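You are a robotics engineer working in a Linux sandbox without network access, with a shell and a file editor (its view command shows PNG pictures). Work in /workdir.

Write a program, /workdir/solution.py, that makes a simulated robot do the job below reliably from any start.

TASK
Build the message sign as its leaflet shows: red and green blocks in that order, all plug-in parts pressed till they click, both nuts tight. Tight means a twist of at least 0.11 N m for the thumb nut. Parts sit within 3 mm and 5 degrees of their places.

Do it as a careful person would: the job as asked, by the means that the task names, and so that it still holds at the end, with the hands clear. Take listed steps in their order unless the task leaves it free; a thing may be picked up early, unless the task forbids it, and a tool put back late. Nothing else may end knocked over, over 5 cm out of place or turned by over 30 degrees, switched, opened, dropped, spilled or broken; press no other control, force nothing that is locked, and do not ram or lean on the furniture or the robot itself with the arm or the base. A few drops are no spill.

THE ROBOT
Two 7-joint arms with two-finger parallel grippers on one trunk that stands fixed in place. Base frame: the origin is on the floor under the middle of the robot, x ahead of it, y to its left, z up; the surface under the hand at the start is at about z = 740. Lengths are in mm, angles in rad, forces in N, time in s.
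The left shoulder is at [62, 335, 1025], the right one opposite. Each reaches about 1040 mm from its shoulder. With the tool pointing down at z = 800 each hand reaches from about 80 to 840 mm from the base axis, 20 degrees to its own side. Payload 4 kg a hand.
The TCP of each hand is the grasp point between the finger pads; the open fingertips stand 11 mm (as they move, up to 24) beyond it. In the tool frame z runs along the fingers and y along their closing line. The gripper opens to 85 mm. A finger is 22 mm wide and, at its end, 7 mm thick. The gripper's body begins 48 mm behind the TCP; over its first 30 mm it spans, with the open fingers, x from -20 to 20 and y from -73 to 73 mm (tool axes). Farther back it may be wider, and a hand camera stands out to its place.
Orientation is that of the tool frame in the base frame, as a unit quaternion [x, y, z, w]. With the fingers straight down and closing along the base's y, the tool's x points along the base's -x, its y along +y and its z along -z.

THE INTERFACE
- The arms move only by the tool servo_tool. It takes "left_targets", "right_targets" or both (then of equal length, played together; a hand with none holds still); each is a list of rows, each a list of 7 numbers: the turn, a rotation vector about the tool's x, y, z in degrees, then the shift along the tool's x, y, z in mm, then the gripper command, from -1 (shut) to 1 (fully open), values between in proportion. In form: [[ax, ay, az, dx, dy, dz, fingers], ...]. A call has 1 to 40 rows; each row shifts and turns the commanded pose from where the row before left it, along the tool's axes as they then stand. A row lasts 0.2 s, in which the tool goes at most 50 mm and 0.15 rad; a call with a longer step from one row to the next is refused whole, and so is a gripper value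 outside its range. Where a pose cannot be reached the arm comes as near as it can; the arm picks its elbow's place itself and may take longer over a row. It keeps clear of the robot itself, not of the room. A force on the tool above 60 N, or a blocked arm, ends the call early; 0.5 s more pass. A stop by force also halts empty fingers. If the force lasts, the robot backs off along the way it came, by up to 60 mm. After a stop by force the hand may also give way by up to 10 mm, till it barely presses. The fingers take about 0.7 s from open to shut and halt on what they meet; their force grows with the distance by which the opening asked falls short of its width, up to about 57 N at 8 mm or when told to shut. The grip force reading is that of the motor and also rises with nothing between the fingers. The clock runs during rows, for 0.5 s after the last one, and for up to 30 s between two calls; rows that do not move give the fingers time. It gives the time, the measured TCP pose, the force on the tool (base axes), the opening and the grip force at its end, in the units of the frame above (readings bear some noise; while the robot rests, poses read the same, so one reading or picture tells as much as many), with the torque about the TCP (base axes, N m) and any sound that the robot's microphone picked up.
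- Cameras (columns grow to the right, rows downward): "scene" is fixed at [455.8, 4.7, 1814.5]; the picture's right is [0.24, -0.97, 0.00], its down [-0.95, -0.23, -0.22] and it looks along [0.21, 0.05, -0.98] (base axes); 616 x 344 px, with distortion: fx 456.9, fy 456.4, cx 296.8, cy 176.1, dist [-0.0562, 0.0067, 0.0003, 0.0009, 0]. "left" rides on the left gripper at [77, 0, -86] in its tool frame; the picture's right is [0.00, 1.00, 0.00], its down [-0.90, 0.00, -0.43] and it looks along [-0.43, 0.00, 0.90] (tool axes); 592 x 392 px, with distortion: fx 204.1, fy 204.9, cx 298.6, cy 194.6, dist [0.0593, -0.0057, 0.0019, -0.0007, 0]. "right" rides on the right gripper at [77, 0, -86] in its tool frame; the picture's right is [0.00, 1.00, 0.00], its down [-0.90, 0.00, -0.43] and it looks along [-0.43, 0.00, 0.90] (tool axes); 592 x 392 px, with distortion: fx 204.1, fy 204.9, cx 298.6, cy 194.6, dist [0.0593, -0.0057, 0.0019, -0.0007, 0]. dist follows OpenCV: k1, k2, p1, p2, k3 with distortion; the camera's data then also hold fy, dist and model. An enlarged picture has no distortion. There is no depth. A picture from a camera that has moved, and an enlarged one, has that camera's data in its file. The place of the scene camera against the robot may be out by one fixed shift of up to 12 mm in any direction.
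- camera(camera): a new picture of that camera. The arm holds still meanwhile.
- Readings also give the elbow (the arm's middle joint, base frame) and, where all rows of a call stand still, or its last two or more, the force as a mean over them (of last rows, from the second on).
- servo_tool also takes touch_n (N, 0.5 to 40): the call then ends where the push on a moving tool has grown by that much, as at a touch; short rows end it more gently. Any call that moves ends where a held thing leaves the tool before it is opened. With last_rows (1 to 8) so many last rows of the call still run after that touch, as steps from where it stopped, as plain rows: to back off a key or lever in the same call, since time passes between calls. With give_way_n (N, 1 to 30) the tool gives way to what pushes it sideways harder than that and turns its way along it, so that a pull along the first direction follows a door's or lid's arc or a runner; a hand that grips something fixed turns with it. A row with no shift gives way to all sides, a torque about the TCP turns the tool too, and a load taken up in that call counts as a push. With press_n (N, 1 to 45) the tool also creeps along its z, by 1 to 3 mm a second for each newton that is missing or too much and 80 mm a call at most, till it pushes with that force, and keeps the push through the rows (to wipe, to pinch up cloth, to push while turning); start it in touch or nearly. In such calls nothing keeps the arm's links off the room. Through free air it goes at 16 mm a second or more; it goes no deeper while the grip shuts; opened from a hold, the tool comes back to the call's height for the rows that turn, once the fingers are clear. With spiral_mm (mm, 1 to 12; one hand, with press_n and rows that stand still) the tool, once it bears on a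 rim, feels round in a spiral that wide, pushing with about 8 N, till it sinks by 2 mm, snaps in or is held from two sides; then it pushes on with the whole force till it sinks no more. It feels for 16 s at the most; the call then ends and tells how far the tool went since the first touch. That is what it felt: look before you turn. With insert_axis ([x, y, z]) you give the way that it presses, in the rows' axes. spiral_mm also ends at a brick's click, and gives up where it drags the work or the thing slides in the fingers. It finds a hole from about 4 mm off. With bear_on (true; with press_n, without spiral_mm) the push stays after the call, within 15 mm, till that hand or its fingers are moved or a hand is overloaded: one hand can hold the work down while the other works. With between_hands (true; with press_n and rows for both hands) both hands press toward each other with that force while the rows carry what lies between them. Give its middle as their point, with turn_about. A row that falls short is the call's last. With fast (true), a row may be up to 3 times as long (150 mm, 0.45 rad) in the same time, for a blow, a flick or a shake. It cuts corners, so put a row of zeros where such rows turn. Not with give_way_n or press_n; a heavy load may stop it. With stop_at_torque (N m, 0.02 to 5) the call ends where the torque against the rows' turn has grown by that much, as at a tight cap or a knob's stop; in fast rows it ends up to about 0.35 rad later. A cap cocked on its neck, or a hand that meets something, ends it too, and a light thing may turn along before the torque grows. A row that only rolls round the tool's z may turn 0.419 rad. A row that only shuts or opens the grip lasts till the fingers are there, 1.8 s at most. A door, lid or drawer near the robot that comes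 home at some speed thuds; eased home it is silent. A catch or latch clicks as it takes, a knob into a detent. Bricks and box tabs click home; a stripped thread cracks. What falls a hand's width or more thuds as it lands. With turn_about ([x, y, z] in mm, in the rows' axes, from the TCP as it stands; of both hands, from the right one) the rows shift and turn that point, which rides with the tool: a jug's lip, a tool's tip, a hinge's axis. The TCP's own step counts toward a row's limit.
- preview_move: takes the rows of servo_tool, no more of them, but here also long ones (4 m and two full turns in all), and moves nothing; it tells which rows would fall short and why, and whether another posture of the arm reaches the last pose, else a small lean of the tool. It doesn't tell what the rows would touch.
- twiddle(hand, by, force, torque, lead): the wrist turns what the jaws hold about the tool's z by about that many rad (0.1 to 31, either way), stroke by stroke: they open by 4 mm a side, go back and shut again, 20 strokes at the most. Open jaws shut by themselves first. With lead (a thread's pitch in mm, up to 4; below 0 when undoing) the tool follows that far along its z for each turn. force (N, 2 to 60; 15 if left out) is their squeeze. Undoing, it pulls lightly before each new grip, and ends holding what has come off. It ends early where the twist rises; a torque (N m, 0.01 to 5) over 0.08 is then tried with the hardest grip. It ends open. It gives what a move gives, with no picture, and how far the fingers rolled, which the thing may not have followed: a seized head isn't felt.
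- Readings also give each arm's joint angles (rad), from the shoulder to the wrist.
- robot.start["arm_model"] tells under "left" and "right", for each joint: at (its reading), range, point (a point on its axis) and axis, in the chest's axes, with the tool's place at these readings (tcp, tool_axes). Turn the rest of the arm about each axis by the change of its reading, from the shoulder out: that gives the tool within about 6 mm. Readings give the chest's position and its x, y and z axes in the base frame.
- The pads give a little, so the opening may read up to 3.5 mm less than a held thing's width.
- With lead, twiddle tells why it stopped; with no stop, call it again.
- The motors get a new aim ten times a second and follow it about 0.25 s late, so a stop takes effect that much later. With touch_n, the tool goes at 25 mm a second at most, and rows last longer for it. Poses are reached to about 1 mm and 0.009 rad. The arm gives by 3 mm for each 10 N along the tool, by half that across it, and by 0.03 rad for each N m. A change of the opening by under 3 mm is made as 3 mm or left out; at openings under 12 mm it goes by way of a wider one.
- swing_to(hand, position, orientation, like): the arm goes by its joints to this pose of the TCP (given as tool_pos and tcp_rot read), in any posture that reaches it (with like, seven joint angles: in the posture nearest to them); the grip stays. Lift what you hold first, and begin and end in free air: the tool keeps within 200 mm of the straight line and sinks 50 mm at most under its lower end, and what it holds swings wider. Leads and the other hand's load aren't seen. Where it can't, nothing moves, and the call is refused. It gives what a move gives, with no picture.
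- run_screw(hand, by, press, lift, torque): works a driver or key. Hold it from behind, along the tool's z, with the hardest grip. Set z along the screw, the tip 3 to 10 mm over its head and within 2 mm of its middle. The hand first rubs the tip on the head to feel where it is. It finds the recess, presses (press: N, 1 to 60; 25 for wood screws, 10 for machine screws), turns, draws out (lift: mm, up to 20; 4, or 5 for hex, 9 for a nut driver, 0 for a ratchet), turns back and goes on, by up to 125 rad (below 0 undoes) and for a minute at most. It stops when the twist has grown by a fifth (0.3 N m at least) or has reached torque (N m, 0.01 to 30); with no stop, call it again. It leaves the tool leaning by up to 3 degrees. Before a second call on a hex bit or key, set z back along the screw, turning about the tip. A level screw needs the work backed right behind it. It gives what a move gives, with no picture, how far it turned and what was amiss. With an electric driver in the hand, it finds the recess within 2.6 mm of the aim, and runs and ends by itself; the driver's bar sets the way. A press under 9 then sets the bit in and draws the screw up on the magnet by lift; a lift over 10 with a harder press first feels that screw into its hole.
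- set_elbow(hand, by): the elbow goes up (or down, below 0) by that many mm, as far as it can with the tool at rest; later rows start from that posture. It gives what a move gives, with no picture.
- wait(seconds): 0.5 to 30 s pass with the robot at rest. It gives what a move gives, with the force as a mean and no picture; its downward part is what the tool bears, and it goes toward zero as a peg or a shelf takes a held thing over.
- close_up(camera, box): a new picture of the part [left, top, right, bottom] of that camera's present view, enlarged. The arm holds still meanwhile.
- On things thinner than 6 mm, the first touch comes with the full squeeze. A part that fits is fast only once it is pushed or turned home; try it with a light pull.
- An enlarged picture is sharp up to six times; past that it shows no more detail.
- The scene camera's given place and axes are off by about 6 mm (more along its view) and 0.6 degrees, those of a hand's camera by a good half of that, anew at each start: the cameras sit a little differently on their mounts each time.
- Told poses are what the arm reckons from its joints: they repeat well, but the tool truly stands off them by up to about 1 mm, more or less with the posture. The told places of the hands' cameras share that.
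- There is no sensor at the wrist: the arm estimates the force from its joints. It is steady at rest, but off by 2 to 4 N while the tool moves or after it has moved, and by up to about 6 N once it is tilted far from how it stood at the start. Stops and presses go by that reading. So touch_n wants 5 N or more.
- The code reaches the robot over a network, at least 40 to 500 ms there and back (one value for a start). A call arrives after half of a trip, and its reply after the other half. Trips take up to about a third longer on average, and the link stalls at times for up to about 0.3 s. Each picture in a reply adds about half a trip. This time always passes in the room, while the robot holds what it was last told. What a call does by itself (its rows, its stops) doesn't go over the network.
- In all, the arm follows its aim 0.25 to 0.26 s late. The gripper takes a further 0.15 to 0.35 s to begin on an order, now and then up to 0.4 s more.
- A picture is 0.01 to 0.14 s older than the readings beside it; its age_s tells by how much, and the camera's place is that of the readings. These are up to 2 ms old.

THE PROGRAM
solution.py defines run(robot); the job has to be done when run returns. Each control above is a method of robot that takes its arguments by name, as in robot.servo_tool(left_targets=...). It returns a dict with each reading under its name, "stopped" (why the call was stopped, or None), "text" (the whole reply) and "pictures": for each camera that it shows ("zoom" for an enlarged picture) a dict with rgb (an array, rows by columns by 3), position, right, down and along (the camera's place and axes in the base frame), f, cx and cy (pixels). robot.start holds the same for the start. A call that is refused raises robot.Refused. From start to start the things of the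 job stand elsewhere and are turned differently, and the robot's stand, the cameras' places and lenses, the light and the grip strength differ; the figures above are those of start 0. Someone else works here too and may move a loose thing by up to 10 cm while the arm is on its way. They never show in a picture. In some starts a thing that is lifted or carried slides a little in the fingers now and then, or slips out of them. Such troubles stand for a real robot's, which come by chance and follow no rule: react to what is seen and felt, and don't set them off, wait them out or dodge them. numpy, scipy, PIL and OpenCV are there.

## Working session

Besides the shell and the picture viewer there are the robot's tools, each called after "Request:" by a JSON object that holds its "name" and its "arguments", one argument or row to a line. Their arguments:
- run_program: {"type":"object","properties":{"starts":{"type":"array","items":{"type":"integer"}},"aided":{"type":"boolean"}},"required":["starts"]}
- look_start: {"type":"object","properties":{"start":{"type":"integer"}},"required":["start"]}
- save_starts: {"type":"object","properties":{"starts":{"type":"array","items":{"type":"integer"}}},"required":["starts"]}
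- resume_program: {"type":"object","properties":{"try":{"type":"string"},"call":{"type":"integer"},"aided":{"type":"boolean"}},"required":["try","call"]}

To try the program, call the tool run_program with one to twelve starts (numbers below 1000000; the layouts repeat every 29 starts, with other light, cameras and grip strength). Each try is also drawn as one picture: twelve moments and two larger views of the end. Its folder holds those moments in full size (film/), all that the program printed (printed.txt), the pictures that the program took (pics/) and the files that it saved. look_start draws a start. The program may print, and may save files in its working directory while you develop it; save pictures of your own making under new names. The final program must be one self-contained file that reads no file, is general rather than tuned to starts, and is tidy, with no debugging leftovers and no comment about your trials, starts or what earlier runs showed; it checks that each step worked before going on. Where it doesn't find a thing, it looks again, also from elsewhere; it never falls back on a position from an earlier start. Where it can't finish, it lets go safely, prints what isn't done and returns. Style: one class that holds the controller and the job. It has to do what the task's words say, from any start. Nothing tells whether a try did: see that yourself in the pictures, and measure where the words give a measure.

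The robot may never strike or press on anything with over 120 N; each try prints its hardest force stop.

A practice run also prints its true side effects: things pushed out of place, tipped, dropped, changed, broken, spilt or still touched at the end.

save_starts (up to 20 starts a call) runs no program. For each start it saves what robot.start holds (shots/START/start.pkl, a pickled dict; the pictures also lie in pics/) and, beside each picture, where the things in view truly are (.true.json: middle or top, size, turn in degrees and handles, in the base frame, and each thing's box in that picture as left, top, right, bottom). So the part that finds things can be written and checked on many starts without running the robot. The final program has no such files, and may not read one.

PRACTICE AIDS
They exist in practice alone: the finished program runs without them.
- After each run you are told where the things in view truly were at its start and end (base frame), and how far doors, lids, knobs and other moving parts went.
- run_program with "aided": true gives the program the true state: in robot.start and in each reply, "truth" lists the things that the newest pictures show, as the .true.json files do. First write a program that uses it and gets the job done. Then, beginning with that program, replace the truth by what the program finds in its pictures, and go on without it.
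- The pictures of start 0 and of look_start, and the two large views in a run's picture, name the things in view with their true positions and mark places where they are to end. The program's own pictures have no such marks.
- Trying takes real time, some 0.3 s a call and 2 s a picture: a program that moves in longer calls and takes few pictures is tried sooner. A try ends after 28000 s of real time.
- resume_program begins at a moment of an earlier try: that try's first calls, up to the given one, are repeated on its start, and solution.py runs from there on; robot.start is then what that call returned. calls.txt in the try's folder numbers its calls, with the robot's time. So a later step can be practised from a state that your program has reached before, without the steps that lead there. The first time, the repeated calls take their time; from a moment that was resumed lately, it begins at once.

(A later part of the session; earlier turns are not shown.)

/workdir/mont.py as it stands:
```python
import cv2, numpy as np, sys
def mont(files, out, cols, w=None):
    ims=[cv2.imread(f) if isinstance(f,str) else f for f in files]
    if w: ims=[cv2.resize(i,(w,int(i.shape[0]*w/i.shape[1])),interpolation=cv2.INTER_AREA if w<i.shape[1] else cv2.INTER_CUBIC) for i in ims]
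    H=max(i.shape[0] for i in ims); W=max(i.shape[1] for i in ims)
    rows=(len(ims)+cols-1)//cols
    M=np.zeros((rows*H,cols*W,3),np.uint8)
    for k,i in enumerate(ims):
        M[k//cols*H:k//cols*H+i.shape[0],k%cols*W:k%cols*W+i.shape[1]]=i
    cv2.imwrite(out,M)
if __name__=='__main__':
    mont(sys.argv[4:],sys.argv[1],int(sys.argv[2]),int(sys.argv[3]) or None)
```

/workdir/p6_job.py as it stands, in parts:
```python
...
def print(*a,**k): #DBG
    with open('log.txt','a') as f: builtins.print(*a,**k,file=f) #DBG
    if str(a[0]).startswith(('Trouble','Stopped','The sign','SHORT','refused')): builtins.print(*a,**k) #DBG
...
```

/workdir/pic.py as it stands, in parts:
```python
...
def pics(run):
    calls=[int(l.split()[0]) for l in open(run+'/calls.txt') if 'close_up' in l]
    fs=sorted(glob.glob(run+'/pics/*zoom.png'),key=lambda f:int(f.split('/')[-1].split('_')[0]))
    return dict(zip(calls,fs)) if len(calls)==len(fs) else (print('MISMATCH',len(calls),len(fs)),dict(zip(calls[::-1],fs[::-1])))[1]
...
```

Request:
{"name": "run_program", "arguments": {
  "starts": [119,120,121,122,123,124,125,126,127,128,129,130]
}}

```text
start 119: the program ran to its end; ended at 1268 s after 578 calls; force stops 0; side effects: none; picture: runs/057_start119/film.png
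truly, at the start (base frame, mm): sign back plate middle [679.0, -19.0, 764.0], turned -93.0 degrees; driver board middle [501.0, 181.0, 758.0], turned -89.0 degrees; sign surround middle [490.0, -225.0, 752.0], turned -86.0 degrees; sign window middle [778.0, 190.0, 755.0], turned -90.0 degrees; sign bezel middle [777.0, -215.0, 756.0], turned -89.0 degrees; green dot matrix block middle [704.0, 281.0, 747.0], turned 80.0 degrees; red dot matrix block middle [575.0, 335.0, 747.0], turned -13.0 degrees; red dot matrix block middle [602.0, -336.0, 747.0], turned 34.0 degrees; green dot matrix block middle [699.0, -404.0, 747.0], turned -7.0 degrees; red dot matrix block middle [652.0, 341.0, 747.0], turned 83.0 degrees; red dot matrix block middle [589.0, 214.0, 747.0], turned 170.0 degrees; controller card middle [569.0, -109.0, 747.0], turned 69.0 degrees; buzzer middle [613.0, -58.0, 748.0], turned -6.0 degrees; thumb nut middle [620.0, -240.0, 747.0], turned -34.0 degrees; thumb nut middle [924.0, -262.0, 747.0], turned 99.0 degrees; parts rest middle [501.0, 181.0, 747.0], turned -89.0 degrees
truly, at the end (base frame, mm): sign back plate middle [669.0, -19.0, 764.0], turned -84.0 degrees; driver board middle [669.0, -20.0, 756.0], turned -84.0 degrees; sign surround middle [668.0, -20.0, 760.0], turned -84.0 degrees; sign window middle [668.0, -20.0, 773.0], turned -84.0 degrees; sign bezel middle [669.0, -20.0, 777.0], turned -84.0 degrees; green dot matrix block middle [659.0, 77.0, 762.0], turned -84.0 degrees; red dot matrix block middle [675.0, -78.0, 762.0], turned 96.0 degrees; red dot matrix block middle [667.0, -1.0, 762.0], turned 96.0 degrees; green dot matrix block middle [671.0, -39.0, 762.0], turned 96.0 degrees; red dot matrix block middle [679.0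, -116.0, 762.0], turned 96.0 degrees; red dot matrix block middle [663.0, 38.0, 762.0], turned 96.0 degrees; controller card middle [682.0, -151.0, 762.0], turned 96.0 degrees; buzzer middle [655.0, 111.0, 762.0], turned -75.0 degrees; thumb nut middle [652.0, 138.0, 787.0], turned -24.0 degrees; thumb nut middle [685.0, -177.0, 787.0], turned 90.0 degrees; power lead middle [619.0, -575.0, 743.0]
The sign is built.

start 120: the program ran to its end; ended at 1690 s after 798 calls; force stops 0; side effects: none; picture: runs/057_start120/film.png
truly, at the start (base frame, mm): sign back plate middle [649.0, -109.0, 764.0], turned -81.0 degrees; driver board middle [525.0, 106.0, 758.0], turned -87.0 degrees; sign surround middle [530.0, -315.0, 752.0], turned -90.0 degrees; sign window middle [805.0, 104.0, 755.0], turned -82.0 degrees; sign bezel middle [796.0, -359.0, 756.0], turned -81.0 degrees; green dot matrix block middle [607.0, 199.0, 747.0], turned -178.0 degrees; red dot matrix block middle [608.0, 112.0, 747.0], turned -109.0 degrees; red dot matrix block middle [627.0, -430.0, 747.0], turned -156.0 degrees; green dot matrix block middle [623.0, -330.0, 747.0], turned -61.0 degrees; red dot matrix block middle [695.0, 115.0, 747.0], turned -108.0 degrees; red dot matrix block middle [683.0, 215.0, 747.0], turned -76.0 degrees; controller card middle [570.0, -582.0, 747.0], turned 7.0 degrees; buzzer middle [499.0, -523.0, 748.0], turned 157.0 degrees; thumb nut middle [471.0, -434.0, 747.0], turned -83.0 degrees; thumb nut middle [669.0, -485.0, 747.0], turned -71.0 degrees; parts rest middle [525.0, 106.0, 747.0], turned -87.0 degrees
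truly, at the end (base frame, mm): sign back plate middle [647.0, -112.0, 764.0], turned -91.0 degrees; driver board middle [647.0, -113.0, 756.0], turned -91.0 degrees; sign surround middle [647.0, -113.0, 760.0], turned -91.0 degrees; sign window middle [647.0, -113.0, 773.0], turned -91.0 degrees; sign bezel middle [647.0, -113.0, 777.0], turned -91.0 degrees; green dot matrix block middle [649.0, -16.0, 762.0], turned 89.0 degrees; red dot matrix block middle [648.0, -55.0, 762.0], turned -91.0 degrees; red dot matrix block middle [648.0, -93.0, 762.0], turned -91.0 degrees; green dot matrix block middle [647.0, -132.0, 762.0], turned 89.0 degrees; red dot matrix block middle [646.0, -171.0, 762.0], turned -91.0 degrees; red dot matrix block middle [646.0, -210.0, 762.0], turned -91.0 degrees; thumb nut middle [650.0, 46.0, 787.0], turned -30.0 degrees; thumb nut middle [645.0, -270.0, 787.0], turned -44.0 degrees; power lead middle [619.0, -675.0, 743.0]; power supply middle [652.0, 650.0, 754.0], turned -93.0 degrees; buzzer holder middle [690.0, -420.0, 745.0], turned -90.0 degrees
Trouble: the back plate slipped.
SHORT right stopped in row 19 (right hand): the held thing left the tool; the commanded pose is now the measured one [ 0.59 -0.33 -0.24] 0.21282445017293283 105 [0.045, 0.981, -0.572, 1.098, 0.506, 1.197, 0.969] [407.1, -321.0, 1262.1] [0.0, -0.7, 1.3] ['stopped in row 19 (right hand): the held thing left the tool; the commanded pose is now the measured one']
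Trouble: the green block slipped.
SHORT left stopped in row 1 (left hand): the held thing left the tool; the commanded pose is now the measured one [  0.75  -0.24 -44.1 ] 0.3442774049158963 47 [0.213, 1.145, -0.349, 0.782, 0.335, 1.251, -0.155] [434.9, 254.9, 1200.9] [-0.5, -0.1, -0.4] ['stopped in row 1 (left hand): the held thing left the tool; the commanded pose is now the measured one']
Trouble: the red block slipped.
SHORT left stopped in row 6 (left hand): the held thing left the tool; the commanded pose is now the measured one [-0.63 -0.49  0.21] 0.18427759305744928 80 [0.552, 0.991, -0.326, 0.972, 0.295, 1.215, -0.84] [362.1, 150.9, 1256.9] [0.3, -0.9, -0.2] ['stopped in row 6 (left hand): the held thing left the tool; the commanded pose is now the measured one']
Trouble: the red block slipped.
SHORT right stopped in row 2 (right hand): the held thing left the tool; the commanded pose is now the measured one [ 0.7  -0.03  0.4 ] 0.29152912230586603 161 [0.112, 0.901, -0.719, 1.37, 0.621, 1.096, 0.644] [386.0, -301.2, 1289.0] [-0.2, -0.3, 0.4] ['stopped in row 2 (right hand): the held thing left the tool; the commanded pose is now the measured one']
Trouble: the red block slipped.
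The sign is built.

start 121: the program ran to its end; ended at 1230 s after 485 calls; force stops 0; side effects: none; picture: runs/057_start121/film.png
truly, at the start (base frame, mm): sign back plate middle [570.0, 77.0, 764.0], turned -88.0 degrees; driver board middle [444.0, 245.0, 758.0], turned -89.0 degrees; sign surround middle [473.0, -174.0, 752.0], turned -88.0 degrees; sign window middle [719.0, 249.0, 755.0], turned -94.0 degrees; sign bezel middle [733.0, -135.0, 756.0], turned -87.0 degrees; green dot matrix block middle [531.0, 391.0, 747.0], turned -101.0 degrees; red dot matrix block middle [567.0, 296.0, 747.0], turned 107.0 degrees; red dot matrix block middle [679.0, -349.0, 747.0], turned 173.0 degrees; green dot matrix block middle [649.0, -133.0, 747.0], turned -58.0 degrees; red dot matrix block middle [593.0, 378.0, 747.0], turned 89.0 degrees; red dot matrix block middle [631.0, 295.0, 747.0], turned 69.0 degrees; controller card middle [573.0, -266.0, 747.0], turned 17.0 degrees; buzzer middle [577.0, -187.0, 748.0], turned -32.0 degrees; thumb nut middle [641.0, -297.0, 747.0], turned 96.0 degrees; thumb nut middle [581.0, -139.0, 747.0], turned 157.0 degrees; parts rest middle [444.0, 245.0, 747.0], turned -89.0 degrees
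truly, at the end (base frame, mm): sign back plate middle [569.0, 77.0, 764.0], turned -88.0 degrees; driver board middle [569.0, 76.0, 756.0], turned -88.0 degrees; sign surround middle [568.0, 77.0, 760.0], turned -88.0 degrees; sign window middle [568.0, 77.0, 773.0], turned -88.0 degrees; sign bezel middle [568.0, 77.0, 777.0], turned -88.0 degrees; green dot matrix block middle [566.0, 173.0, 762.0], turned 92.0 degrees; red dot matrix block middle [572.0, -21.0, 762.0], turned 92.0 degrees; red dot matrix block middle [570.0, 18.0, 762.0], turned -88.0 degrees; green dot matrix block middle [569.0, 57.0, 762.0], turned 92.0 degrees; red dot matrix block middle [568.0, 96.0, 762.0], turned -88.0 degrees; red dot matrix block middle [567.0, 135.0, 762.0], turned -88.0 degrees; controller card middle [573.0, -55.0, 762.0], turned 92.0 degrees; buzzer middle [565.0, 208.0, 762.0], turned -119.0 degrees; thumb nut middle [573.0, -81.0, 787.0], turned 110.0 degrees; thumb nut middle [564.0, 235.0, 787.0], turned -160.0 degrees; power lead middle [569.0, -475.0, 743.0]
SHORT left  [ 3.97 -0.82  0.6 ] 0.46134685591144686 104 [0.354, 1.031, -0.571, 1.082, 0.534, 1.162, 0.635] [399.2, 211.1, 1243.9] [2.0, -0.4, 0.9] []
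The sign is built.

start 122: the program ran to its end; ended at 1042 s after 611 calls; force stops 0; side effects: none; picture: runs/057_start122/film.png
truly, at the start (base frame, mm): sign back plate middle [538.0, -100.0, 764.0], turned -85.0 degrees; driver board middle [423.0, 68.0, 758.0], turned -81.0 degrees; sign surround middle [394.0, -294.0, 752.0], turned -97.0 degrees; sign window middle [748.0, 109.0, 755.0], turned -94.0 degrees; sign bezel middle [678.0, -285.0, 756.0], turned -88.0 degrees; green dot matrix block middle [521.0, 174.0, 747.0], turned -32.0 degrees; red dot matrix block middle [560.0, 288.0, 747.0], turned -139.0 degrees; red dot matrix block middle [570.0, -424.0, 747.0], turned -108.0 degrees; green dot matrix block middle [497.0, -402.0, 747.0], turned 121.0 degrees; red dot matrix block middle [658.0, 92.0, 747.0], turned 11.0 degrees; red dot matrix block middle [413.0, 323.0, 747.0], turned -49.0 degrees; controller card middle [658.0, -59.0, 747.0], turned -145.0 degrees; buzzer middle [610.0, -277.0, 748.0], turned -124.0 degrees; thumb nut middle [599.0, -486.0, 747.0], turned -8.0 degrees; thumb nut middle [408.0, -507.0, 747.0], turned -18.0 degrees; parts rest middle [423.0, 68.0, 747.0], turned -81.0 degrees
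truly, at the end (base frame, mm): sign back plate middle [536.0, -108.0, 764.0], turned -85.0 degrees; driver board middle [536.0, -108.0, 768.0], turned -85.0 degrees; sign surround middle [394.0, -294.0, 752.0], turned -97.0 degrees; sign window middle [748.0, 109.0, 755.0], turned -94.0 degrees; sign bezel middle [678.0, -285.0, 756.0], turned -88.0 degrees; green dot matrix block middle [527.0, -11.0, 766.0], turned -85.0 degrees; red dot matrix block middle [534.0, -88.0, 772.0], turned 95.0 degrees; red dot matrix block middle [541.0, -165.0, 779.0], turned -85.0 degrees; green dot matrix block middle [537.0, -127.0, 776.0], turned -85.0 degrees; red dot matrix block middle [531.0, -50.0, 769.0], turned -85.0 degrees; red dot matrix block middle [544.0, -204.0, 782.0], turned -85.0 degrees; controller card middle [676.0, 22.0, 747.0], turned -157.0 degrees; buzzer middle [524.0, 24.0, 763.0], turned -29.0 degrees; thumb nut middle [599.0, -486.0, 747.0], turned -8.0 degrees; thumb nut middle [408.0, -507.0, 747.0], turned -18.0 degrees; power lead middle [519.0, -625.0, 743.0]
Trouble: the sign is not where it was.
Trouble: the sign is not where it was.
Trouble: the sign is not where it was.
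Trouble: the fingers missed the controller card.
Trouble: the sign is not where it was.
Trouble: the sign is not where it was.
Stopped. Not fitted: controller card, surround, window, bezel, thumb nut, thumb nut.

start 123: the program ran to its end; ended at 1308 s after 602 calls; force stops 0; side effects: none; picture: runs/057_start123/film.png
truly, at the start (base frame, mm): sign back plate middle [653.0, 20.0, 764.0], turned 80.0 degrees; driver board middle [520.0, 204.0, 758.0], turned -92.0 degrees; sign surround middle [520.0, -186.0, 752.0], turned -85.0 degrees; sign window middle [808.0, 233.0, 755.0], turned -79.0 degrees; sign bezel middle [778.0, -165.0, 756.0], turned -90.0 degrees; green dot matrix block middle [699.0, 286.0, 747.0], turned 159.0 degrees; red dot matrix block middle [616.0, 302.0, 747.0], turned -79.0 degrees; red dot matrix block middle [562.0, -419.0, 747.0], turned 52.0 degrees; green dot matrix block middle [889.0, -200.0, 747.0], turned 159.0 degrees; red dot matrix block middle [702.0, 362.0, 747.0], turned -73.0 degrees; red dot matrix block middle [638.0, 397.0, 747.0], turned -19.0 degrees; controller card middle [721.0, -385.0, 747.0], turned 146.0 degrees; buzzer middle [644.0, -218.0, 748.0], turned 101.0 degrees; thumb nut middle [721.0, -330.0, 747.0], turned -18.0 degrees; thumb nut middle [628.0, -295.0, 747.0], turned -137.0 degrees; parts rest middle [520.0, 204.0, 747.0], turned -92.0 degrees
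truly, at the end (base frame, mm): sign back plate middle [651.0, 20.0, 764.0], turned 80.0 degrees; driver board middle [651.0, 20.0, 756.0], turned -100.0 degrees; sign surround middle [651.0, 20.0, 760.0], turned -100.0 degrees; sign window middle [651.0, 20.0, 773.0], turned -100.0 degrees; sign bezel middle [651.0, 20.0, 777.0], turned -100.0 degrees; green dot matrix block middle [668.0, 116.0, 762.0], turned 80.0 degrees; red dot matrix block middle [661.0, 78.0, 762.0], turned -100.0 degrees; red dot matrix block middle [641.0, -37.0, 762.0], turned 80.0 degrees; green dot matrix block middle [648.0, 1.0, 762.0], turned -100.0 degrees; red dot matrix block middle [654.0, 39.0, 762.0], turned -100.0 degrees; red dot matrix block middle [634.0, -75.0, 762.0], turned -100.0 degrees; thumb nut middle [624.0, -135.0, 787.0], turned -32.0 degrees; thumb nut middle [678.0, 176.0, 787.0], turned -148.0 degrees; power lead middle [619.0, -525.0, 743.0]; power plug middle [714.0, -477.0, 747.0], turned -90.0 degrees; power plug middle [714.0, -573.0, 747.0], turned -90.0 degrees
Trouble: the green block is not where it was seen.
The sign is built.

start 124: the program ran to its end; ended at 1209 s after 537 calls; force stops 0; side effects: none; picture: runs/057_start124/film.png
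truly, at the start (base frame, mm): sign back plate middle [614.0, -93.0, 764.0], turned -90.0 degrees; driver board middle [507.0, 94.0, 758.0], turned -94.0 degrees; sign surround middle [530.0, -315.0, 752.0], turned -90.0 degrees; sign window middle [784.0, 50.0, 755.0], turned -83.0 degrees; sign bezel middle [776.0, -351.0, 756.0], turned -94.0 degrees; green dot matrix block middle [688.0, 172.0, 747.0], turned -103.0 degrees; red dot matrix block middle [611.0, 152.0, 747.0], turned 137.0 degrees; red dot matrix block middle [796.0, -560.0, 747.0], turned -4.0 degrees; green dot matrix block middle [623.0, -351.0, 747.0], turned -56.0 degrees; red dot matrix block middle [589.0, 249.0, 747.0], turned -100.0 degrees; red dot matrix block middle [682.0, 105.0, 747.0], turned -95.0 degrees; controller card middle [636.0, -486.0, 747.0], turned -66.0 degrees; buzzer middle [469.0, -287.0, 748.0], turned -29.0 degrees; thumb nut middle [858.0, -356.0, 747.0], turned -37.0 degrees; thumb nut middle [578.0, -556.0, 747.0], turned -163.0 degrees; parts rest middle [507.0, 94.0, 747.0], turned -94.0 degrees
truly, at the end (base frame, mm): sign back plate middle [611.0, -91.0, 764.0], turned -89.0 degrees; driver board middle [610.0, -91.0, 756.0], turned -89.0 degrees; sign surround middle [610.0, -91.0, 760.0], turned -89.0 degrees; sign window middle [611.0, -91.0, 773.0], turned -89.0 degrees; sign bezel middle [611.0, -92.0, 777.0], turned -89.0 degrees; green dot matrix block middle [609.0, 6.0, 762.0], turned -89.0 degrees; red dot matrix block middle [610.0, -72.0, 762.0], turned 91.0 degrees; red dot matrix block middle [612.0, -188.0, 762.0], turned 91.0 degrees; green dot matrix block middle [611.0, -110.0, 762.0], turned 91.0 degrees; red dot matrix block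 middle [611.0, -149.0, 762.0], turned -89.0 degrees; red dot matrix block middle [609.0, -33.0, 762.0], turned -89.0 degrees; controller card middle [613.0, -223.0, 762.0], turned 91.0 degrees; buzzer middle [608.0, 41.0, 762.0], turned 61.0 degrees; thumb nut middle [614.0, -249.0, 787.0], turned -59.0 degrees; thumb nut middle [608.0, 67.0, 787.0], turned -93.0 degrees; power lead middle [619.0, -675.0, 743.0]
SHORT right  [-8.22  6.23 -0.1 ] 0.21020313735654442 56 [0.44, 1.117, -0.478, 0.822, 0.445, 1.286, 0.763] [404.2, -175.0, 1211.9] [1.8, -0.5, 0.0] []
The sign is built.

start 125: the program ran to its end; ended at 1042 s after 664 calls; force stops 0; side effects: none; picture: runs/057_start125/film.png
truly, at the start (base frame, mm): sign back plate middle [600.0, -137.0, 764.0], turned -90.0 degrees; driver board middle [480.0, 102.0, 758.0], turned -96.0 degrees; sign surround middle [499.0, -284.0, 752.0], turned -87.0 degrees; sign window middle [728.0, 75.0, 755.0], turned -90.0 degrees; sign bezel middle [735.0, -287.0, 756.0], turned -90.0 degrees; green dot matrix block middle [625.0, 76.0, 747.0], turned -111.0 degrees; red dot matrix block middle [576.0, 148.0, 747.0], turned -136.0 degrees; red dot matrix block middle [580.0, -432.0, 747.0], turned -154.0 degrees; green dot matrix block middle [517.0, -536.0, 747.0], turned -162.0 degrees; red dot matrix block middle [830.0, 156.0, 747.0], turned -109.0 degrees; red dot matrix block middle [636.0, 229.0, 747.0], turned 100.0 degrees; controller card middle [421.0, -305.0, 747.0], turned -84.0 degrees; buzzer middle [626.0, -503.0, 748.0], turned 2.0 degrees; thumb nut middle [696.0, -532.0, 747.0], turned 144.0 degrees; thumb nut middle [810.0, -403.0, 747.0], turned 116.0 degrees; parts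 rest middle [480.0, 102.0, 747.0], turned -96.0 degrees
truly, at the end (base frame, mm): sign back plate middle [599.0, -141.0, 764.0], turned -90.0 degrees; driver board middle [599.0, -141.0, 756.0], turned -90.0 degrees; sign surround middle [499.0, -284.0, 752.0], turned -87.0 degrees; sign window middle [728.0, 75.0, 755.0], turned -90.0 degrees; sign bezel middle [735.0, -287.0, 756.0], turned -90.0 degrees; green dot matrix block middle [599.0, -44.0, 762.0], turned -90.0 degrees; red dot matrix block middle [576.0, 148.0, 747.0], turned -136.0 degrees; red dot matrix block middle [580.0, -432.0, 747.0], turned -154.0 degrees; green dot matrix block middle [510.0, -541.0, 747.0], turned -162.0 degrees; red dot matrix block middle [830.0, 156.0, 747.0], turned -109.0 degrees; red dot matrix block middle [636.0, 229.0, 747.0], turned 100.0 degrees; controller card middle [421.0, -305.0, 747.0], turned -84.0 degrees; buzzer middle [626.0, -503.0, 748.0], turned 2.0 degrees; thumb nut middle [696.0, -532.0, 747.0], turned 144.0 degrees; thumb nut middle [810.0, -403.0, 747.0], turned 116.0 degrees; power supply middle [602.0, 650.0, 754.0], turned -93.0 degrees
Trouble: the green block has shifted in the fingers.
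Trouble: the green block has shifted in the fingers.
SHORT right  [5.73 2.84 0.52] 1.5571340064975325 134 [0.136, 1.009, -0.616, 1.229, 0.579, 1.063, 0.754] [410.9, -288.2, 1252.0] [-0.1, -0.7, -1.3] []
Trouble: the green block has shifted in the fingers.
Trouble: the green block has shifted in the fingers.
Trouble: the green block has shifted in the fingers.
Trouble: the green block has shifted in the fingers.
Stopped. Not fitted: green block, red block, red block, red block, red block, buzzer, controller card, surround, window, bezel, thumb nut, thumb nut.

start 126: the program ran to its end; ended at 1634 s after 666 calls; force stops 0; side effects: none; picture: runs/057_start126/film.png
truly, at the start (base frame, mm): sign back plate middle [740.0, -92.0, 764.0], turned -90.0 degrees; driver board middle [580.0, 126.0, 758.0], turned -101.0 degrees; sign surround middle [558.0, -307.0, 752.0], turned -96.0 degrees; sign window middle [828.0, 125.0, 755.0], turned -90.0 degrees; sign bezel middle [828.0, -265.0, 756.0], turned -90.0 degrees; green dot matrix block middle [731.0, 218.0, 747.0], turned -170.0 degrees; red dot matrix block middle [738.0, 134.0, 747.0], turned -44.0 degrees; red dot matrix block middle [734.0, -426.0, 747.0], turned 98.0 degrees; green dot matrix block middle [735.0, -316.0, 747.0], turned -72.0 degrees; red dot matrix block middle [755.0, 321.0, 747.0], turned 72.0 degrees; red dot matrix block middle [679.0, 314.0, 747.0], turned -73.0 degrees; controller card middle [725.0, -528.0, 747.0], turned 85.0 degrees; buzzer middle [527.0, -91.0, 748.0], turned -47.0 degrees; thumb nut middle [542.0, -534.0, 747.0], turned -180.0 degrees; thumb nut middle [654.0, -231.0, 747.0], turned 113.0 degrees; parts rest middle [580.0, 126.0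, 747.0], turned -101.0 degrees
truly, at the end (base frame, mm): sign back plate middle [682.0, -33.0, 764.0], turned -83.0 degrees; driver board middle [682.0, -33.0, 756.0], turned -83.0 degrees; sign surround middle [682.0, -33.0, 760.0], turned -83.0 degrees; sign window middle [682.0, -33.0, 773.0], turned -83.0 degrees; sign bezel middle [682.0, -34.0, 777.0], turned -83.0 degrees; green dot matrix block middle [671.0, 63.0, 762.0], turned 97.0 degrees; red dot matrix block middle [675.0, 25.0, 762.0], turned -83.0 degrees; red dot matrix block middle [680.0, -14.0, 762.0], turned -83.0 degrees; green dot matrix block middle [684.0, -52.0, 762.0], turned 97.0 degrees; red dot matrix block middle [693.0, -129.0, 762.0], turned 97.0 degrees; red dot matrix block middle [689.0, -91.0, 762.0], turned -83.0 degrees; buzzer middle [667.0, 98.0, 762.0], turned -85.0 degrees; thumb nut middle [700.0, -190.0, 787.0], turned -156.0 degrees; thumb nut middle [663.0, 124.0, 787.0], turned 99.0 degrees; power lead middle [669.0, -625.0, 743.0]; power supply middle [702.0, 700.0, 754.0], turned -93.0 degrees
Trouble: the fingers missed the green block.
The sign is built.

start 127: the program ran to its end; ended at 1243 s after 571 calls; force stops 0; side effects: none; picture: runs/057_start127/film.png
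truly, at the start (base frame, mm): sign back plate middle [530.0, -132.0, 764.0], turned -87.0 degrees; driver board middle [421.0, 121.0, 758.0], turned -90.0 degrees; sign surround middle [435.0, -294.0, 752.0], turned -90.0 degrees; sign window middle [688.0, 55.0, 755.0], turned -95.0 degrees; sign bezel middle [678.0, -315.0, 756.0], turned -90.0 degrees; green dot matrix block middle [518.0, 235.0, 747.0], turned 126.0 degrees; red dot matrix block middle [514.0, 117.0, 747.0], turned -94.0 degrees; red dot matrix block middle [548.0, -353.0, 747.0], turned -95.0 degrees; green dot matrix block middle [455.0, -566.0, 747.0], turned 179.0 degrees; red dot matrix block middle [607.0, 166.0, 747.0], turned 5.0 degrees; red dot matrix block middle [594.0, 99.0, 747.0], turned -167.0 degrees; controller card middle [603.0, -339.0, 747.0], turned 154.0 degrees; buzzer middle [751.0, -395.0, 748.0], turned 118.0 degrees; thumb nut middle [369.0, -412.0, 747.0], turned -164.0 degrees; thumb nut middle [507.0, -453.0, 747.0], turned 83.0 degrees; parts rest middle [421.0, 121.0, 747.0], turned -90.0 degrees
truly, at the end (base frame, mm): sign back plate middle [531.0, -132.0, 764.0], turned -87.0 degrees; driver board middle [531.0, -132.0, 756.0], turned -87.0 degrees; sign surround middle [531.0, -132.0, 760.0], turned -87.0 degrees; sign window middle [531.0, -133.0, 773.0], turned -88.0 degrees; sign bezel middle [530.0, -132.0, 777.0], turned -87.0 degrees; green dot matrix block middle [526.0, -35.0, 762.0], turned 93.0 degrees; red dot matrix block middle [530.0, -113.0, 762.0], turned -87.0 degrees; red dot matrix block middle [533.0, -190.0, 762.0], turned -87.0 degrees; green dot matrix block middle [531.0, -151.0, 762.0], turned -87.0 degrees; red dot matrix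 block middle [535.0, -229.0, 762.0], turned 93.0 degrees; red dot matrix block middle [528.0, -74.0, 762.0], turned 93.0 degrees; controller card middle [537.0, -264.0, 762.0], turned -87.0 degrees; buzzer middle [525.0, 0.0, 762.0], turned -148.0 degrees; thumb nut middle [524.0, 25.0, 787.0], turned -113.0 degrees; thumb nut middle [538.0, -290.0, 787.0], turned 112.0 degrees; power supply middle [552.0, 650.0, 754.0], turned -93.0 degrees
Trouble: the fingers missed the red block.
The sign is built.

start 128: the program ran to its end; ended at 1280 s after 700 calls; force stops 0; side effects: none; picture: runs/057_start128/film.png
truly, at the start (base frame, mm): sign back plate middle [665.0, 76.0, 764.0], turned -98.0 degrees; driver board middle [526.0, 247.0, 758.0], turned -99.0 degrees; sign surround middle [510.0, -128.0, 752.0], turned -84.0 degrees; sign window middle [828.0, 267.0, 755.0], turned -87.0 degrees; sign bezel middle [776.0, -105.0, 756.0], turned -88.0 degrees; green dot matrix block middle [731.0, 448.0, 747.0], turned 7.0 degrees; red dot matrix block middle [633.0, 291.0, 747.0], turned -110.0 degrees; red dot matrix block middle [659.0, -145.0, 747.0], turned 102.0 degrees; green dot matrix block middle [657.0, -355.0, 747.0], turned 25.0 degrees; red dot matrix block middle [711.0, 295.0, 747.0], turned 138.0 degrees; red dot matrix block middle [636.0, 398.0, 747.0], turned 114.0 degrees; controller card middle [817.0, -316.0, 747.0], turned 11.0 degrees; buzzer middle [584.0, -195.0, 748.0], turned 45.0 degrees; thumb nut middle [565.0, -391.0, 747.0], turned -3.0 degrees; thumb nut middle [644.0, -222.0, 747.0], turned 52.0 degrees; parts rest middle [526.0, 247.0, 747.0], turned -99.0 degrees
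truly, at the end (base frame, mm): sign back plate middle [663.0, 76.0, 764.0], turned -98.0 degrees; driver board middle [663.0, 77.0, 769.0], turned -98.0 degrees; sign surround middle [510.0, -128.0, 752.0], turned -84.0 degrees; sign window middle [828.0, 267.0, 755.0], turned -87.0 degrees; sign bezel middle [776.0, -105.0, 756.0], turned -88.0 degrees; green dot matrix block middle [677.0, 173.0, 766.0], turned -98.0 degrees; red dot matrix block middle [666.0, 96.0, 773.0], turned 82.0 degrees; red dot matrix block middle [655.0, 20.0, 780.0], turned 82.0 degrees; green dot matrix block middle [661.0, 58.0, 777.0], turned -98.0 degrees; red dot matrix block middle [672.0, 135.0, 770.0], turned 82.0 degrees; red dot matrix block middle [650.0, -18.0, 784.0], turned 82.0 degrees; controller card middle [585.0, 70.0, 747.0], turned 0.0 degrees; buzzer middle [682.0, 207.0, 763.0], turned -23.0 degrees; thumb nut middle [565.0, -391.0, 747.0], turned -3.0 degrees; thumb nut middle [644.0, -222.0, 747.0], turned 52.0 degrees; power lead middle [619.0, -475.0, 743.0]
SHORT right stopped in row 4 (right hand): the arm was blocked; the commanded pose is now the measured one [8.91 4.89 7.31] 1.6542158492085834 93 [0.246, 1.077, -0.461, 1.012, 0.436, 1.11, 0.761] [419.1, -246.2, 1227.0] [-2.5, -0.9, 1.7] ['stops so far: 1', 'stopped in row 4 (right hand): the arm was blocked; the commanded pose is now the measured one']
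Trouble: the sign is not where it was.
Trouble: the sign is not where it was.
Trouble: the sign is not where it was.
Trouble: the sign is not where it was.
Trouble: the sign is not where it was.
Trouble: the sign is not where it was.
Stopped. Not fitted: controller card, surround, window, bezel, thumb nut, thumb nut.

start 129: the program ran to its end; ended at 1189 s after 525 calls; force stops 0; side effects: none; picture: runs/057_start129/film.png
truly, at the start (base frame, mm): sign back plate middle [517.0, -39.0, 764.0], turned -92.0 degrees; driver board middle [401.0, 116.0, 758.0], turned -91.0 degrees; sign surround middle [399.0, -242.0, 752.0], turned -82.0 degrees; sign window middle [698.0, 131.0, 755.0], turned -96.0 degrees; sign bezel middle [696.0, -276.0, 756.0], turned -92.0 degrees; green dot matrix block middle [596.0, 229.0, 747.0], turned -74.0 degrees; red dot matrix block middle [596.0, -35.0, 747.0], turned 81.0 degrees; red dot matrix block middle [495.0, -280.0, 747.0], turned -71.0 degrees; green dot matrix block middle [526.0, -495.0, 747.0], turned -7.0 degrees; red dot matrix block middle [492.0, 272.0, 747.0], turned 89.0 degrees; red dot matrix block middle [499.0, 208.0, 747.0], turned -98.0 degrees; controller card middle [502.0, -401.0, 747.0], turned -76.0 degrees; buzzer middle [528.0, -357.0, 748.0], turned 122.0 degrees; thumb nut middle [449.0, -473.0, 747.0], turned -73.0 degrees; thumb nut middle [602.0, -515.0, 747.0], turned -165.0 degrees; buzzer holder middle [590.0, -370.0, 745.0], turned -90.0 degrees
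truly, at the end (base frame, mm): sign back plate middle [519.0, -40.0, 764.0], turned -91.0 degrees; driver board middle [519.0, -40.0, 756.0], turned -91.0 degrees; sign surround middle [519.0, -40.0, 760.0], turned -91.0 degrees; sign window middle [519.0, -40.0, 773.0], turned -91.0 degrees; sign bezel middle [519.0, -40.0, 777.0], turned -91.0 degrees; green dot matrix block middle [521.0, 57.0, 762.0], turned -91.0 degrees; red dot matrix block middle [520.0, 18.0, 762.0], turned 89.0 degrees; red dot matrix block middle [519.0, -21.0, 762.0], turned 89.0 degrees; green dot matrix block middle [519.0, -59.0, 762.0], turned 89.0 degrees; red dot matrix block middle [517.0, -137.0, 762.0], turned 89.0 degrees; red dot matrix block middle [518.0, -98.0, 762.0], turned -91.0 degrees; controller card middle [517.0, -172.0, 762.0], turned 89.0 degrees; buzzer middle [521.0, 92.0, 762.0], turned -178.0 degrees; thumb nut middle [522.0, 118.0, 787.0], turned -18.0 degrees; thumb nut middle [516.0, -198.0, 787.0], turned -135.0 degrees; power lead middle [519.0, -625.0, 743.0]
Trouble: the fingers missed the green block.
The sign is built.

start 130: the program ran to its end; ended at 1430 s after 600 calls; force stops 0; side effects: none; picture: runs/057_start130/film.png
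truly, at the start (base frame, mm): sign back plate middle [644.0, 21.0, 764.0], turned -97.0 degrees; driver board middle [532.0, 202.0, 758.0], turned -93.0 degrees; sign surround middle [535.0, -175.0, 752.0], turned -92.0 degrees; sign window middle [796.0, 247.0, 755.0], turned -89.0 degrees; sign bezel middle [782.0, -139.0, 756.0], turned -96.0 degrees; green dot matrix block middle [690.0, 347.0, 747.0], turned -60.0 degrees; red dot matrix block middle [617.0, 252.0, 747.0], turned 18.0 degrees; red dot matrix block middle [611.0, -327.0, 747.0], turned 162.0 degrees; green dot matrix block middle [631.0, -198.0, 747.0], turned -53.0 degrees; red dot matrix block middle [607.0, 357.0, 747.0], turned 55.0 degrees; red dot matrix block middle [699.0, 254.0, 747.0], turned -105.0 degrees; controller card middle [473.0, -266.0, 747.0], turned -10.0 degrees; buzzer middle [470.0, -214.0, 748.0], turned -76.0 degrees; thumb nut middle [624.0, -386.0, 747.0], turned -179.0 degrees; thumb nut middle [524.0, -412.0, 747.0], turned 86.0 degrees; parts rest middle [532.0, 202.0, 747.0], turned -93.0 degrees
truly, at the end (base frame, mm): sign back plate middle [644.0, 21.0, 764.0], turned -97.0 degrees; driver board middle [644.0, 21.0, 756.0], turned -97.0 degrees; sign surround middle [644.0, 21.0, 760.0], turned -97.0 degrees; sign window middle [722.0, 215.0, 751.0], turned -91.0 degrees; sign bezel middle [782.0, -139.0, 756.0], turned -96.0 degrees; green dot matrix block middle [656.0, 117.0, 762.0], turned -97.0 degrees; red dot matrix block middle [651.0, 78.0, 762.0], turned -97.0 degrees; red dot matrix block middle [637.0, -37.0, 762.0], turned -97.0 degrees; green dot matrix block middle [642.0, 1.0, 762.0], turned 83.0 degrees; red dot matrix block middle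 [632.0, -76.0, 762.0], turned -97.0 degrees; red dot matrix block middle [647.0, 40.0, 762.0], turned 83.0 degrees; controller card middle [628.0, -110.0, 762.0], turned 83.0 degrees; buzzer middle [660.0, 152.0, 762.0], turned -112.0 degrees; thumb nut middle [624.0, -386.0, 747.0], turned -179.0 degrees; thumb nut middle [524.0, -412.0, 747.0], turned 86.0 degrees; power lead middle [619.0, -525.0, 743.0]
SHORT left stopped in row 4 (left hand): the held thing left the tool; the commanded pose is now the measured one [103.54 114.15   0.31] 4.23488729458159 156 [0.211, 0.944, 0.07, 1.023, -0.061, 1.182, -1.67] [395.0, 263.9, 1271.0] [-1.5, -0.2, 0.2] ['stopped in row 4 (left hand): the held thing left the tool; the commanded pose is now the measured one']
Trouble: the window slipped.
Trouble: the window cannot be taken where it lies.
Trouble: the window cannot be taken where it lies.
Trouble: the window cannot be taken where it lies.
Trouble: the window is not where it was seen.
Trouble: the window cannot be taken where it lies.
Trouble: the window cannot be taken where it lies.
Trouble: the window cannot be taken where it lies.
Trouble: the window is not where it was seen.
Trouble: the window cannot be taken where it lies.
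Trouble: the window cannot be taken where it lies.
Trouble: the window cannot be taken where it lies.
Trouble: the window is not where it was seen.
Trouble: the window cannot be taken where it lies.
Trouble: the window cannot be taken where it lies.
Trouble: the window cannot be taken where it lies.
Trouble: the window is not where it was seen.
Trouble: the window cannot be taken where it lies.
Trouble: the window cannot be taken where it lies.
Trouble: the window cannot be taken where it lies.
Trouble: the window is not where it was seen.
Stopped. Not fitted: window, bezel, thumb nut, thumb nut.
```

```bash
cd /workdir; grep -n "== step buzzer" -A32 runs/057_start122/log.txt | cut -c1-200; echo ......; grep -n "== step buzzer" -A32 runs/057_start128/log.txt | cut -c1-200
```

```text
106:== step buzzer 132 t 502 call 293
107-  locate buzzer 0.85 0.95 [ 609.  -277.7  740.1] -0.0
108-  locate buzzer 0.84 0.99 [ 609.2 -277.3  740.2] -0.0
109-pick buzzer right 10.0 0 [-0.1 -0.3 -0.1] None
110-  taken 0.8 [-1.41 -0.44  0.  ] [ 0.06 -0.1   0.  ]
111-  held 1.0 [ 0.02  0.1  -0.12] [-0.01 -0.15 -0.  ] [1.0, 1.0, 0.0, 0.06]
112-  sign 1.0 [534.47 -99.19 739.95] 94.77 [0.19 0.41 0.26]
113-lower buzzer right [ 0.16 -1.06  0.85] True False 
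114-  press 12 False 12.1 [-3.5, -4.3] [ 0.3 -1.  -0.3]
115-  press 22 True 21.6 [-5.6, -5.5] [ 0.1 -1.5 -1.3]
116-== step card -132 t 532 call 317
117-  locate card 0.73 0.91 [658.1 -59.  740. ] 34.94
118-  locate card 0.72 0.85 [657.8 -58.9 740.1] 34.98
119-pick card right 9.9 0 [-0.2 -0.2 -0.3] None
120-  taken 0.68 [-1.38  0.   -0.01] [0.   0.04 0.08]
121-  held 0.75 [-0.01  0.   -0.21] [ 0.06 -0.07  0.07] [0.75, 0.75, 0.21, 0.21]
122-  sign 0.97 [535.13 -99.06 739.9 ] 94.73 [0.11 0.28 0.27]
123-lower card right [ 0.13 -0.01  4.56] True False 
124-  press 12 False 12.0 [-4.7, 0.4] [ 0.3  0.  -0.4]
125-  press 22 False 21.1 [-5.7, -0.9] [ 0.3  0.  -0.4]
126-  press 33 False 33.4 [-7.3, -1.6] [ 0.2 -0.1 -0.6]
127-  press 45 False 44.5 [-9.0, -2.8] [ 0.2 -0.4 -2.1]
128-  press 45 False 45.1 [-6.0, -2.7] [ 0.1 -0.5 -2.2]
129-  press None False 48.9 [-7.3, -3.3] [ 0.1 -0.5 -2.3]
130-  press None False 51.8 [-6.6, -2.9] [ 0.1 -0.6 -2.3]
131-  press None False 56.7 [-6.0, -2.5] [ 0.  -0.7 -2.4]
132-  held 0.75 [-0.08  0.    1.  ] [-0.02 -0.58 -0.03] [0.75, 0.2, 0.2, 0.2]
133-  sign 0.19 [534.33 -98.07 739.99] 94.67 [0.2  0.54 0.29]
134-  locate plate 0.35 0.61 [ 535.6 -109.7  740. ] 94.78
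135-  sign 0.26 [ 535.75 -109.2   740.  ] 94.79 [0.41 0.49 0.29]
136-  locate plate 0.51 0.75 [ 535.7 -108.9  740. ] 94.78
137-  sign 0.31 [ 535.88 -109.1   740.  ] 94.76 [0.4  0.62 0.29]
138-  locate plate 0.34 0.59 [ 535.6 -109.9  740. ] 94.75
......
103:== step buzzer 132 t 535 call 288
104-  locate buzzer 0.86 0.99 [ 583.2 -195.8  740.2] -0.0
105-  locate buzzer 0.84 0.97 [ 584.2 -196.   740.3] -0.0
106-pick buzzer right 9.9 0 [ 0.2  0.2 -0.4] None
107-  taken 0.66 [-1.36  0.19  0.01] [-0.04 -0.01 -0.  ]
108-  held 1.0 [ 0.21 -0.1  -0.03] [-0.35 -0.69  0.  ] [1.0, 1.0, 0.13, 0.29]
109-  put buzzer 0.4 0.4
110-  locate buzzer 0.85 0.97 [577.2  71.3 740.1] -0.0
111-  locate buzzer 0.85 0.99 [575.8  71.5 740.1] 0.0
112-pick buzzer left 10.0 0 [ 0.4 -0.1 -0.5] None
113-  taken 0.83 [ 0.22  0.49 -0.02] [-0.01 -0.15 -0.  ]
114-  held 1.0 [-0.    0.1  -0.28] [-0.01 -0.21 -0.  ] [1.0, 1.0, 0.0, 0.0]
115-  sign 1.0 [663.42  75.7  739.87] 81.9 [0.11 0.3  0.26]
116-   settle [-0.05 -0.69  0.25] [ 0.08 -0.21 -0.09]
117-   settle [ 0.45  0.41 -0.55] [-0.15  0.05 -0.01]
118-lower buzzer left [0.45 0.11 0.75] False False 
119-  press 12 False 12.0 [-1.3, 2.8] [0.8 0.  1.5]
120-  press 22 True 21.8 [-4.0, 1.9] [0.5 0.1 0.7]
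121-== step card -132 t 624 call 345
122-  locate card 0.76 1.0 [ 817.2 -317.2  740. ] 10.81
123-  locate card 0.81 1.0 [ 817.  -317.4  739.9] 10.85
124-pick card right 7.7 15 [-0.1  0.5 -0.5] None
125-  taken 0.73 [-0.92  0.04 -0.01] [-0.01  0.03  0.16]
126-  held 0.84 [-0.25  0.02 -0.15] [-0.03  1.52 -0.05] [0.84, 0.84, 0.84, 0.32]
127-  put card 0.1 0.1
128-  locate card 0.74 0.93 [577.2  71.3 740. ] -0.21
129-  locate card 0.72 0.82 [577.1  71.1 740.2] -0.21
130-pick card right 9.8 0 [ 0.1 -0.5 -0. ] None
131-  taken 0.76 [-1.24 -0.    0.01] [ 0.01 -0.15  0.05]
132-  held 0.47 [ 0.01 -0.   -0.48] [-0.02  0.14 -0.02] [0.47, 0.47, 0.21, 0.19]
133-  sign 0.98 [664.48  75.37 739.89] 81.82 [0.11 0.28 0.27]
134-   settle [0.44 0.53 0.42] [-0.03 -0.01 -0.24]
135-lower card right [0.14 0.53 4.02] True False 
```

```bash
cd /workdir && cut -c1-170 runs/057_start125/log.txt | sed -n 1,90p
```

```text
stock [('surround', 506, -286, 93), ('plate', 604, -138, 92), ('board', 476, 104, 84), ('rest', 476, 104, 84), ('bezel', 739, -291, 90), ('rest', 739, -291, 90), ('window
Blocks from left to right: green, green, red, red, red, red
stock [('surround', 506, -286, 93), ('plate', 604, -138, 92), ('board', 476, 104, 84), ('rest', 476, 104, 84), ('bezel', 739, -291, 90), ('rest', 739, -291, 90), ('window
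calib right 8 [   5.01    1.54    0.82   -0.26    0.29    0.03  578.96 -431.62   26.08] 0.32 0.13
calib left 8 [  0.89  -0.43   2.09  -0.06   0.38  -0.3  576.38 147.47  43.58] 0.9 0.26
stock [('surround', 499, -284, 93), ('plate', 599, -136, 90), ('board', 479, 102, 84), ('rest', 479, 102, 84), ('bezel', 734, -286, 90), ('rest', 734, -286, 90), ('window
== step plate 0 t 142 call 62
  locate plate 0.74 0.97 [ 599.8 -137.1  739.6] 90.23
== step board 0 t 164 call 64
  locate board 0.9 0.99 [480.8 101.7 753.9] 83.88
  locate board 0.82 0.9 [480.8 101.6 753.9] -96.12
  locate board 0.88 1.0 [478.5 101.4 754.2] 83.83
pick board right 9.8 0 [ 0.1 -0.1 -0.1] None
  taken 0.99 [ 0.61  0.29 -0.  ] [-0.    0.03  0.21]
  held 0.98 [-0.05  0.08 -0.04] [-0.    0.27  0.01] [0.98, 0.89, 0.68, 0.44]
  sign 1.0 [ 598.56 -137.14  739.99] 90.26 [0.25 0.51 0.3 ]
lower board right [0.23 0.53 1.  ] False False ends [1.5 0.8] [-0.01  0.22 -0.11] [1.0, 1.8, -0.7]
  CHECK board 1.0 [-0.41  0.05 -0.62] [ 0.39  0.17 -0.07]
== step green 96 t 201 call 88
  locate green 0.77 1.0 [623.2  74.9 739.9] 69.03
  label [1.01 0.39]
  locate green 0.84 1.0 [624.7  75.4 740.2] 69.1
pick green left 9.4 0 [ 0.2 -0.2 -0. ] None
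  taken 0.99 [ 0.45 -0.4  -0.01] [0.37 0.05 0.18]
  held 1.0 [ 0.01  0.1  -0.02] [ 0.13  0.02 -0.05] [1.0, 0.88, 0.58, 0.31]
  sign 1.0 [ 600.28 -137.48  739.99] 90.23 [0.15 0.18 0.26]
lower green left [0.36 0.17 0.59] False False 
  press 12 False 12.0 [-5.8, 3.9] [0.4 0.2 1.4]
  press 22 False 21.7 [-6.1, 4.6] [0.3 0.1 1.3]
  press 33 True 33.8 [-8.8, 6.7] [-0.2  0.5  0.4]
== step green 58 t 246 call 116
  locate green 0.76 1.0 [ 516.6 -535.7  740. ] 18.42
  label [0.25 0.97]
  locate green 0.8 1.0 [ 516.5 -535.5  740.1] -161.53
pick green right 9.7 0 [ 0.3  0.3 -0.6] None
  taken 1.0 [1.6  0.45 0.  ] [0.02 0.07 0.01]
  held 1.0 [-0.02  0.07  0.02] [ 0.    0.05 -0.  ] [1.0, 1.0, 0.57, 0.57]
  sign 0.97 [ 598.54 -137.02  740.01] 90.16 [0.12 0.11 0.26]
   settle [-0.2   0.75  0.43] [-0.03 -0.06  0.  ]
lower green right [-0.2   0.35 -0.37] False False 
  press 12 False 10.5 [-2.3, -2.0] [0.7 0.8 0.2]
  press 22 False 23.7 [-5.1, -5.1] [1.1 1.  0.1]
  press 33 False 33.2 [-5.2, -4.8] [1.1 1.1 0. ]
  press 45 False 44.0 [-8.9, -5.1] [ 1.   1.1 -0.2]
  press 45 False 44.2 [-6.7, -4.6] [ 0.9  1.  -0.3]
  press None False 48.8 [-6.8, -4.3] [ 0.7  0.9 -0.2]
  press None False 51.1 [-6.4, -3.7] [ 0.6  0.9 -0.4]
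  press None False 51.3 [-4.6, -1.9] [ 0.8  0.9 -2.2]
  held 0.58 [ 0.2   0.18 -1.83] [-0.07  2.83  0.21] [0.28, 0.58, 0.2, 0.13]
Trouble: the green block has shifted in the fingers.
  held 0.67 [ 0.86  0.21 -0.74] [0.36 4.02 0.16] [0.24, 0.67, 0.12, 0.26]
  put green -3.2 0.2
stock [('rest', 479, 102, 84), ('rest', 734, -286, 90), ('rest', 726, 74, 90), ('surround', 499, -284, 93), ('bezel', 732, -286, 90), ('window', 726, 74, 90), ('red', 635
== step green 58 t 330 call 184
  locate green 0.76 1.0 [ 516.1 -535.6  740. ] 18.63
  label [0.34 0.98]
  locate green 0.79 1.0 [ 515.8 -535.9  740.1] -161.35
pick green right 9.7 0 [ 0.3  0.4 -0.1] None
  taken 1.0 [ 1.63  0.46 -0.09] [ 0.19  0.09 -0.09]
  held 1.0 [-0.08  0.07 -0.04] [ 0.06  0.1  -0.03] [1.0, 1.0, 0.57, 0.57]
  sign 0.95 [ 598.11 -137.15  740.  ] 90.14 [0.12 0.12 0.26]
lower green right [-0.17  0.56 -0.43] False False 
  press 12 False 11.7 [0.0, -2.1] [0.7 0.6 0.4]
  press 22 False 20.3 [-3.8, -1.7] [1.  0.9 0.4]
  press 33 False 33.3 [-7.1, -5.3] [1.1 0.9 0.3]
  press 45 False 45.1 [-9.9, -5.8] [1.  1.  0.1]
  press 45 False 45.4 [-7.5, -4.0] [ 1.   0.9 -0. ]
  press None False 47.3 [-7.0, -3.1] [ 0.9  0.9 -0.1]
  press None False 50.7 [-6.7, -4.8] [ 1.   1.1 -0.2]
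  press None False 51.3 [-4.2, -2.6] [ 0.9  1.1 -1.5]
  held 1.0 [-0.11  0.16  2.68] [0.56 0.48 0.13] [1.0, 0.61, 0.6, 0.15]
  sign 0.97 [ 597.8  -137.24  740.  ] 90.16 [0.12 0.12 0.26]
   settle [0.17 0.67 0.4 ] [-0.09  0.1   0.04]
lower green right [-0.03  1.37 -0.3 ] False False 
  press 12 False 13.0 [-2.9, 0.7] [0.9 1.2 0.6]
  press 22 False 19.5 [-3.1, -2.3] [1.2 1.6 0.7]
  press 33 False 32.1 [-6.8, -3.7] [1.2 1.6 0.4]
  press 45 False 45.3 [-9.1, -4.4] [1.2 1.7 0.2]
  press 45 False 44.5 [-6.7, -4.2] [1.4 1.8 0.2]
  press None False 48.4 [-7.3, -4.1] [1.4 1.8 0.1]
  press None False 50.3 [-5.8, -2.8] [ 1.3  1.7 -0.1]
  press None False 53.4 [-5.9, -2.8] [ 1.2  1.5 -0.5]
  held 0.62 [ 0.25  0.2  -0.69] [0.05 3.   0.52] [0.62, 0.6, 0.12, 0.12]
Trouble: the green block has shifted in the fingers.
  held 0.76 [1.06 0.25 0.57] [0.62 4.05 0.37] [0.76, 0.74, 0.12, 0.27]
  put green -2.4 0.2
stock [('rest', 479, 102, 84), ('rest', 734, -286, 90), ('rest', 726, 74, 90), ('surround', 499, -284, 93), ('bezel', 732, -286, 90), ('window', 726, 74, 90), ('red', 829
== step green 58 t 450 call 268
  locate green 0.78 1.0 [ 513.6 -537.1  740. ] 18.17
  label [0.27 0.97]
```

```bash
cd /workdir && ls runs/057_start125/pics | head -40 | tr '\n' ' '; grep -h "Blocks from" runs/05[37]*/log.txt runs/04*/log.txt | sort | uniq -c; cat pic.py; sed -n 1,40p runs/057_start125/calls.txt | cut -c1-140
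```

```text
000_left.json 000_left.png 000_right.json 000_right.png 000_scene.json 000_scene.png 008_zoom.json 008_zoom.png 011_zoom.json 011_zoom.png 013_zoom.json 013_zoom.png 015_zoom.json 015_zoom.png 020_zoom.json 020_zoom.png 023_zoom.json 023_zoom.png 025_zoom.json 025_zoom.png 031_zoom.json 031_zoom.png 034_zoom.json 034_zoom.png 036_zoom.json 036_zoom.png 039_zoom.json 039_zoom.png 042_zoom.json 042_zoom.png 046_zoom.json 046_zoom.png 048_zoom.json 048_zoom.png 051_zoom.json 051_zoom.png 053_zoom.json 053_zoom.png 059_zoom.json 059_zoom.png       1 Blocks from left to right: green, green, red, red, red, red
     35 Blocks from left to right: green, red, red, green, red, red
import glob,sys
def pics(run):
    calls=[int(l.split()[0]) for l in open(run+'/calls.txt') if 'close_up' in l]
    fs=sorted(glob.glob(run+'/pics/*zoom.png'),key=lambda f:int(f.split('/')[-1].split('_')[0]))
    return dict(zip(calls,fs)) if len(calls)==len(fs) else (print('MISMATCH',len(calls),len(fs)),dict(zip(calls[::-1],fs[::-1])))[1]
if __name__=='__main__':
    from mont import mont
    P=pics(sys.argv[1]); a,b=int(sys.argv[2]),int(sys.argv[3]); ks=sorted(k for k in P if a<=k<=b); print(ks)
    n=int(sys.argv[4]) if sys.argv[4:] else 3
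    mont([P[k] for k in ks],'tmp/m.png',n,1290//n)
1 7.4 s servo_tool
2 8.3 s swing_to
3 15.7 s servo_tool
4 17.7 s swing_to
5 20.1 s servo_tool
6 20.2 s close_up
7 21.8 s servo_tool
8 21.9 s close_up
9 24.2 s servo_tool
10 24.3 s close_up
11 25.7 s servo_tool
12 25.8 s close_up
13 29.9 s servo_tool
14 31.7 s swing_to
15 33.6 s servo_tool
16 33.7 s close_up
17 35.2 s servo_tool
18 35.3 s close_up
19 36.8 s servo_tool
20 36.9 s close_up
21 57.5 s servo_tool
22 59.3 s swing_to
23 63.8 s servo_tool
24 63.9 s close_up
25 88.4 s servo_tool
26 88.5 s close_up
27 90.8 s servo_tool
28 90.9 s close_up
29 94.2 s servo_tool
30 94.3 s close_up
31 96.9 s servo_tool
32 98.5 s servo_tool
33 98.6 s close_up
34 99.8 s servo_tool
35 101.4 s servo_tool
36 101.5 s close_up
37 104.8 s servo_tool
38 104.9 s close_up
39 106.5 s servo_tool
40 106.7 s close_up
```

```bash
cd /workdir && python3 -c "
from pic import pics
from mont import mont
P=pics('runs/057_start125'); print(P[24]); mont([P[24]],'tmp/m.png',1,1000)"
```

```text
runs/057_start125/pics/031_zoom.png
```

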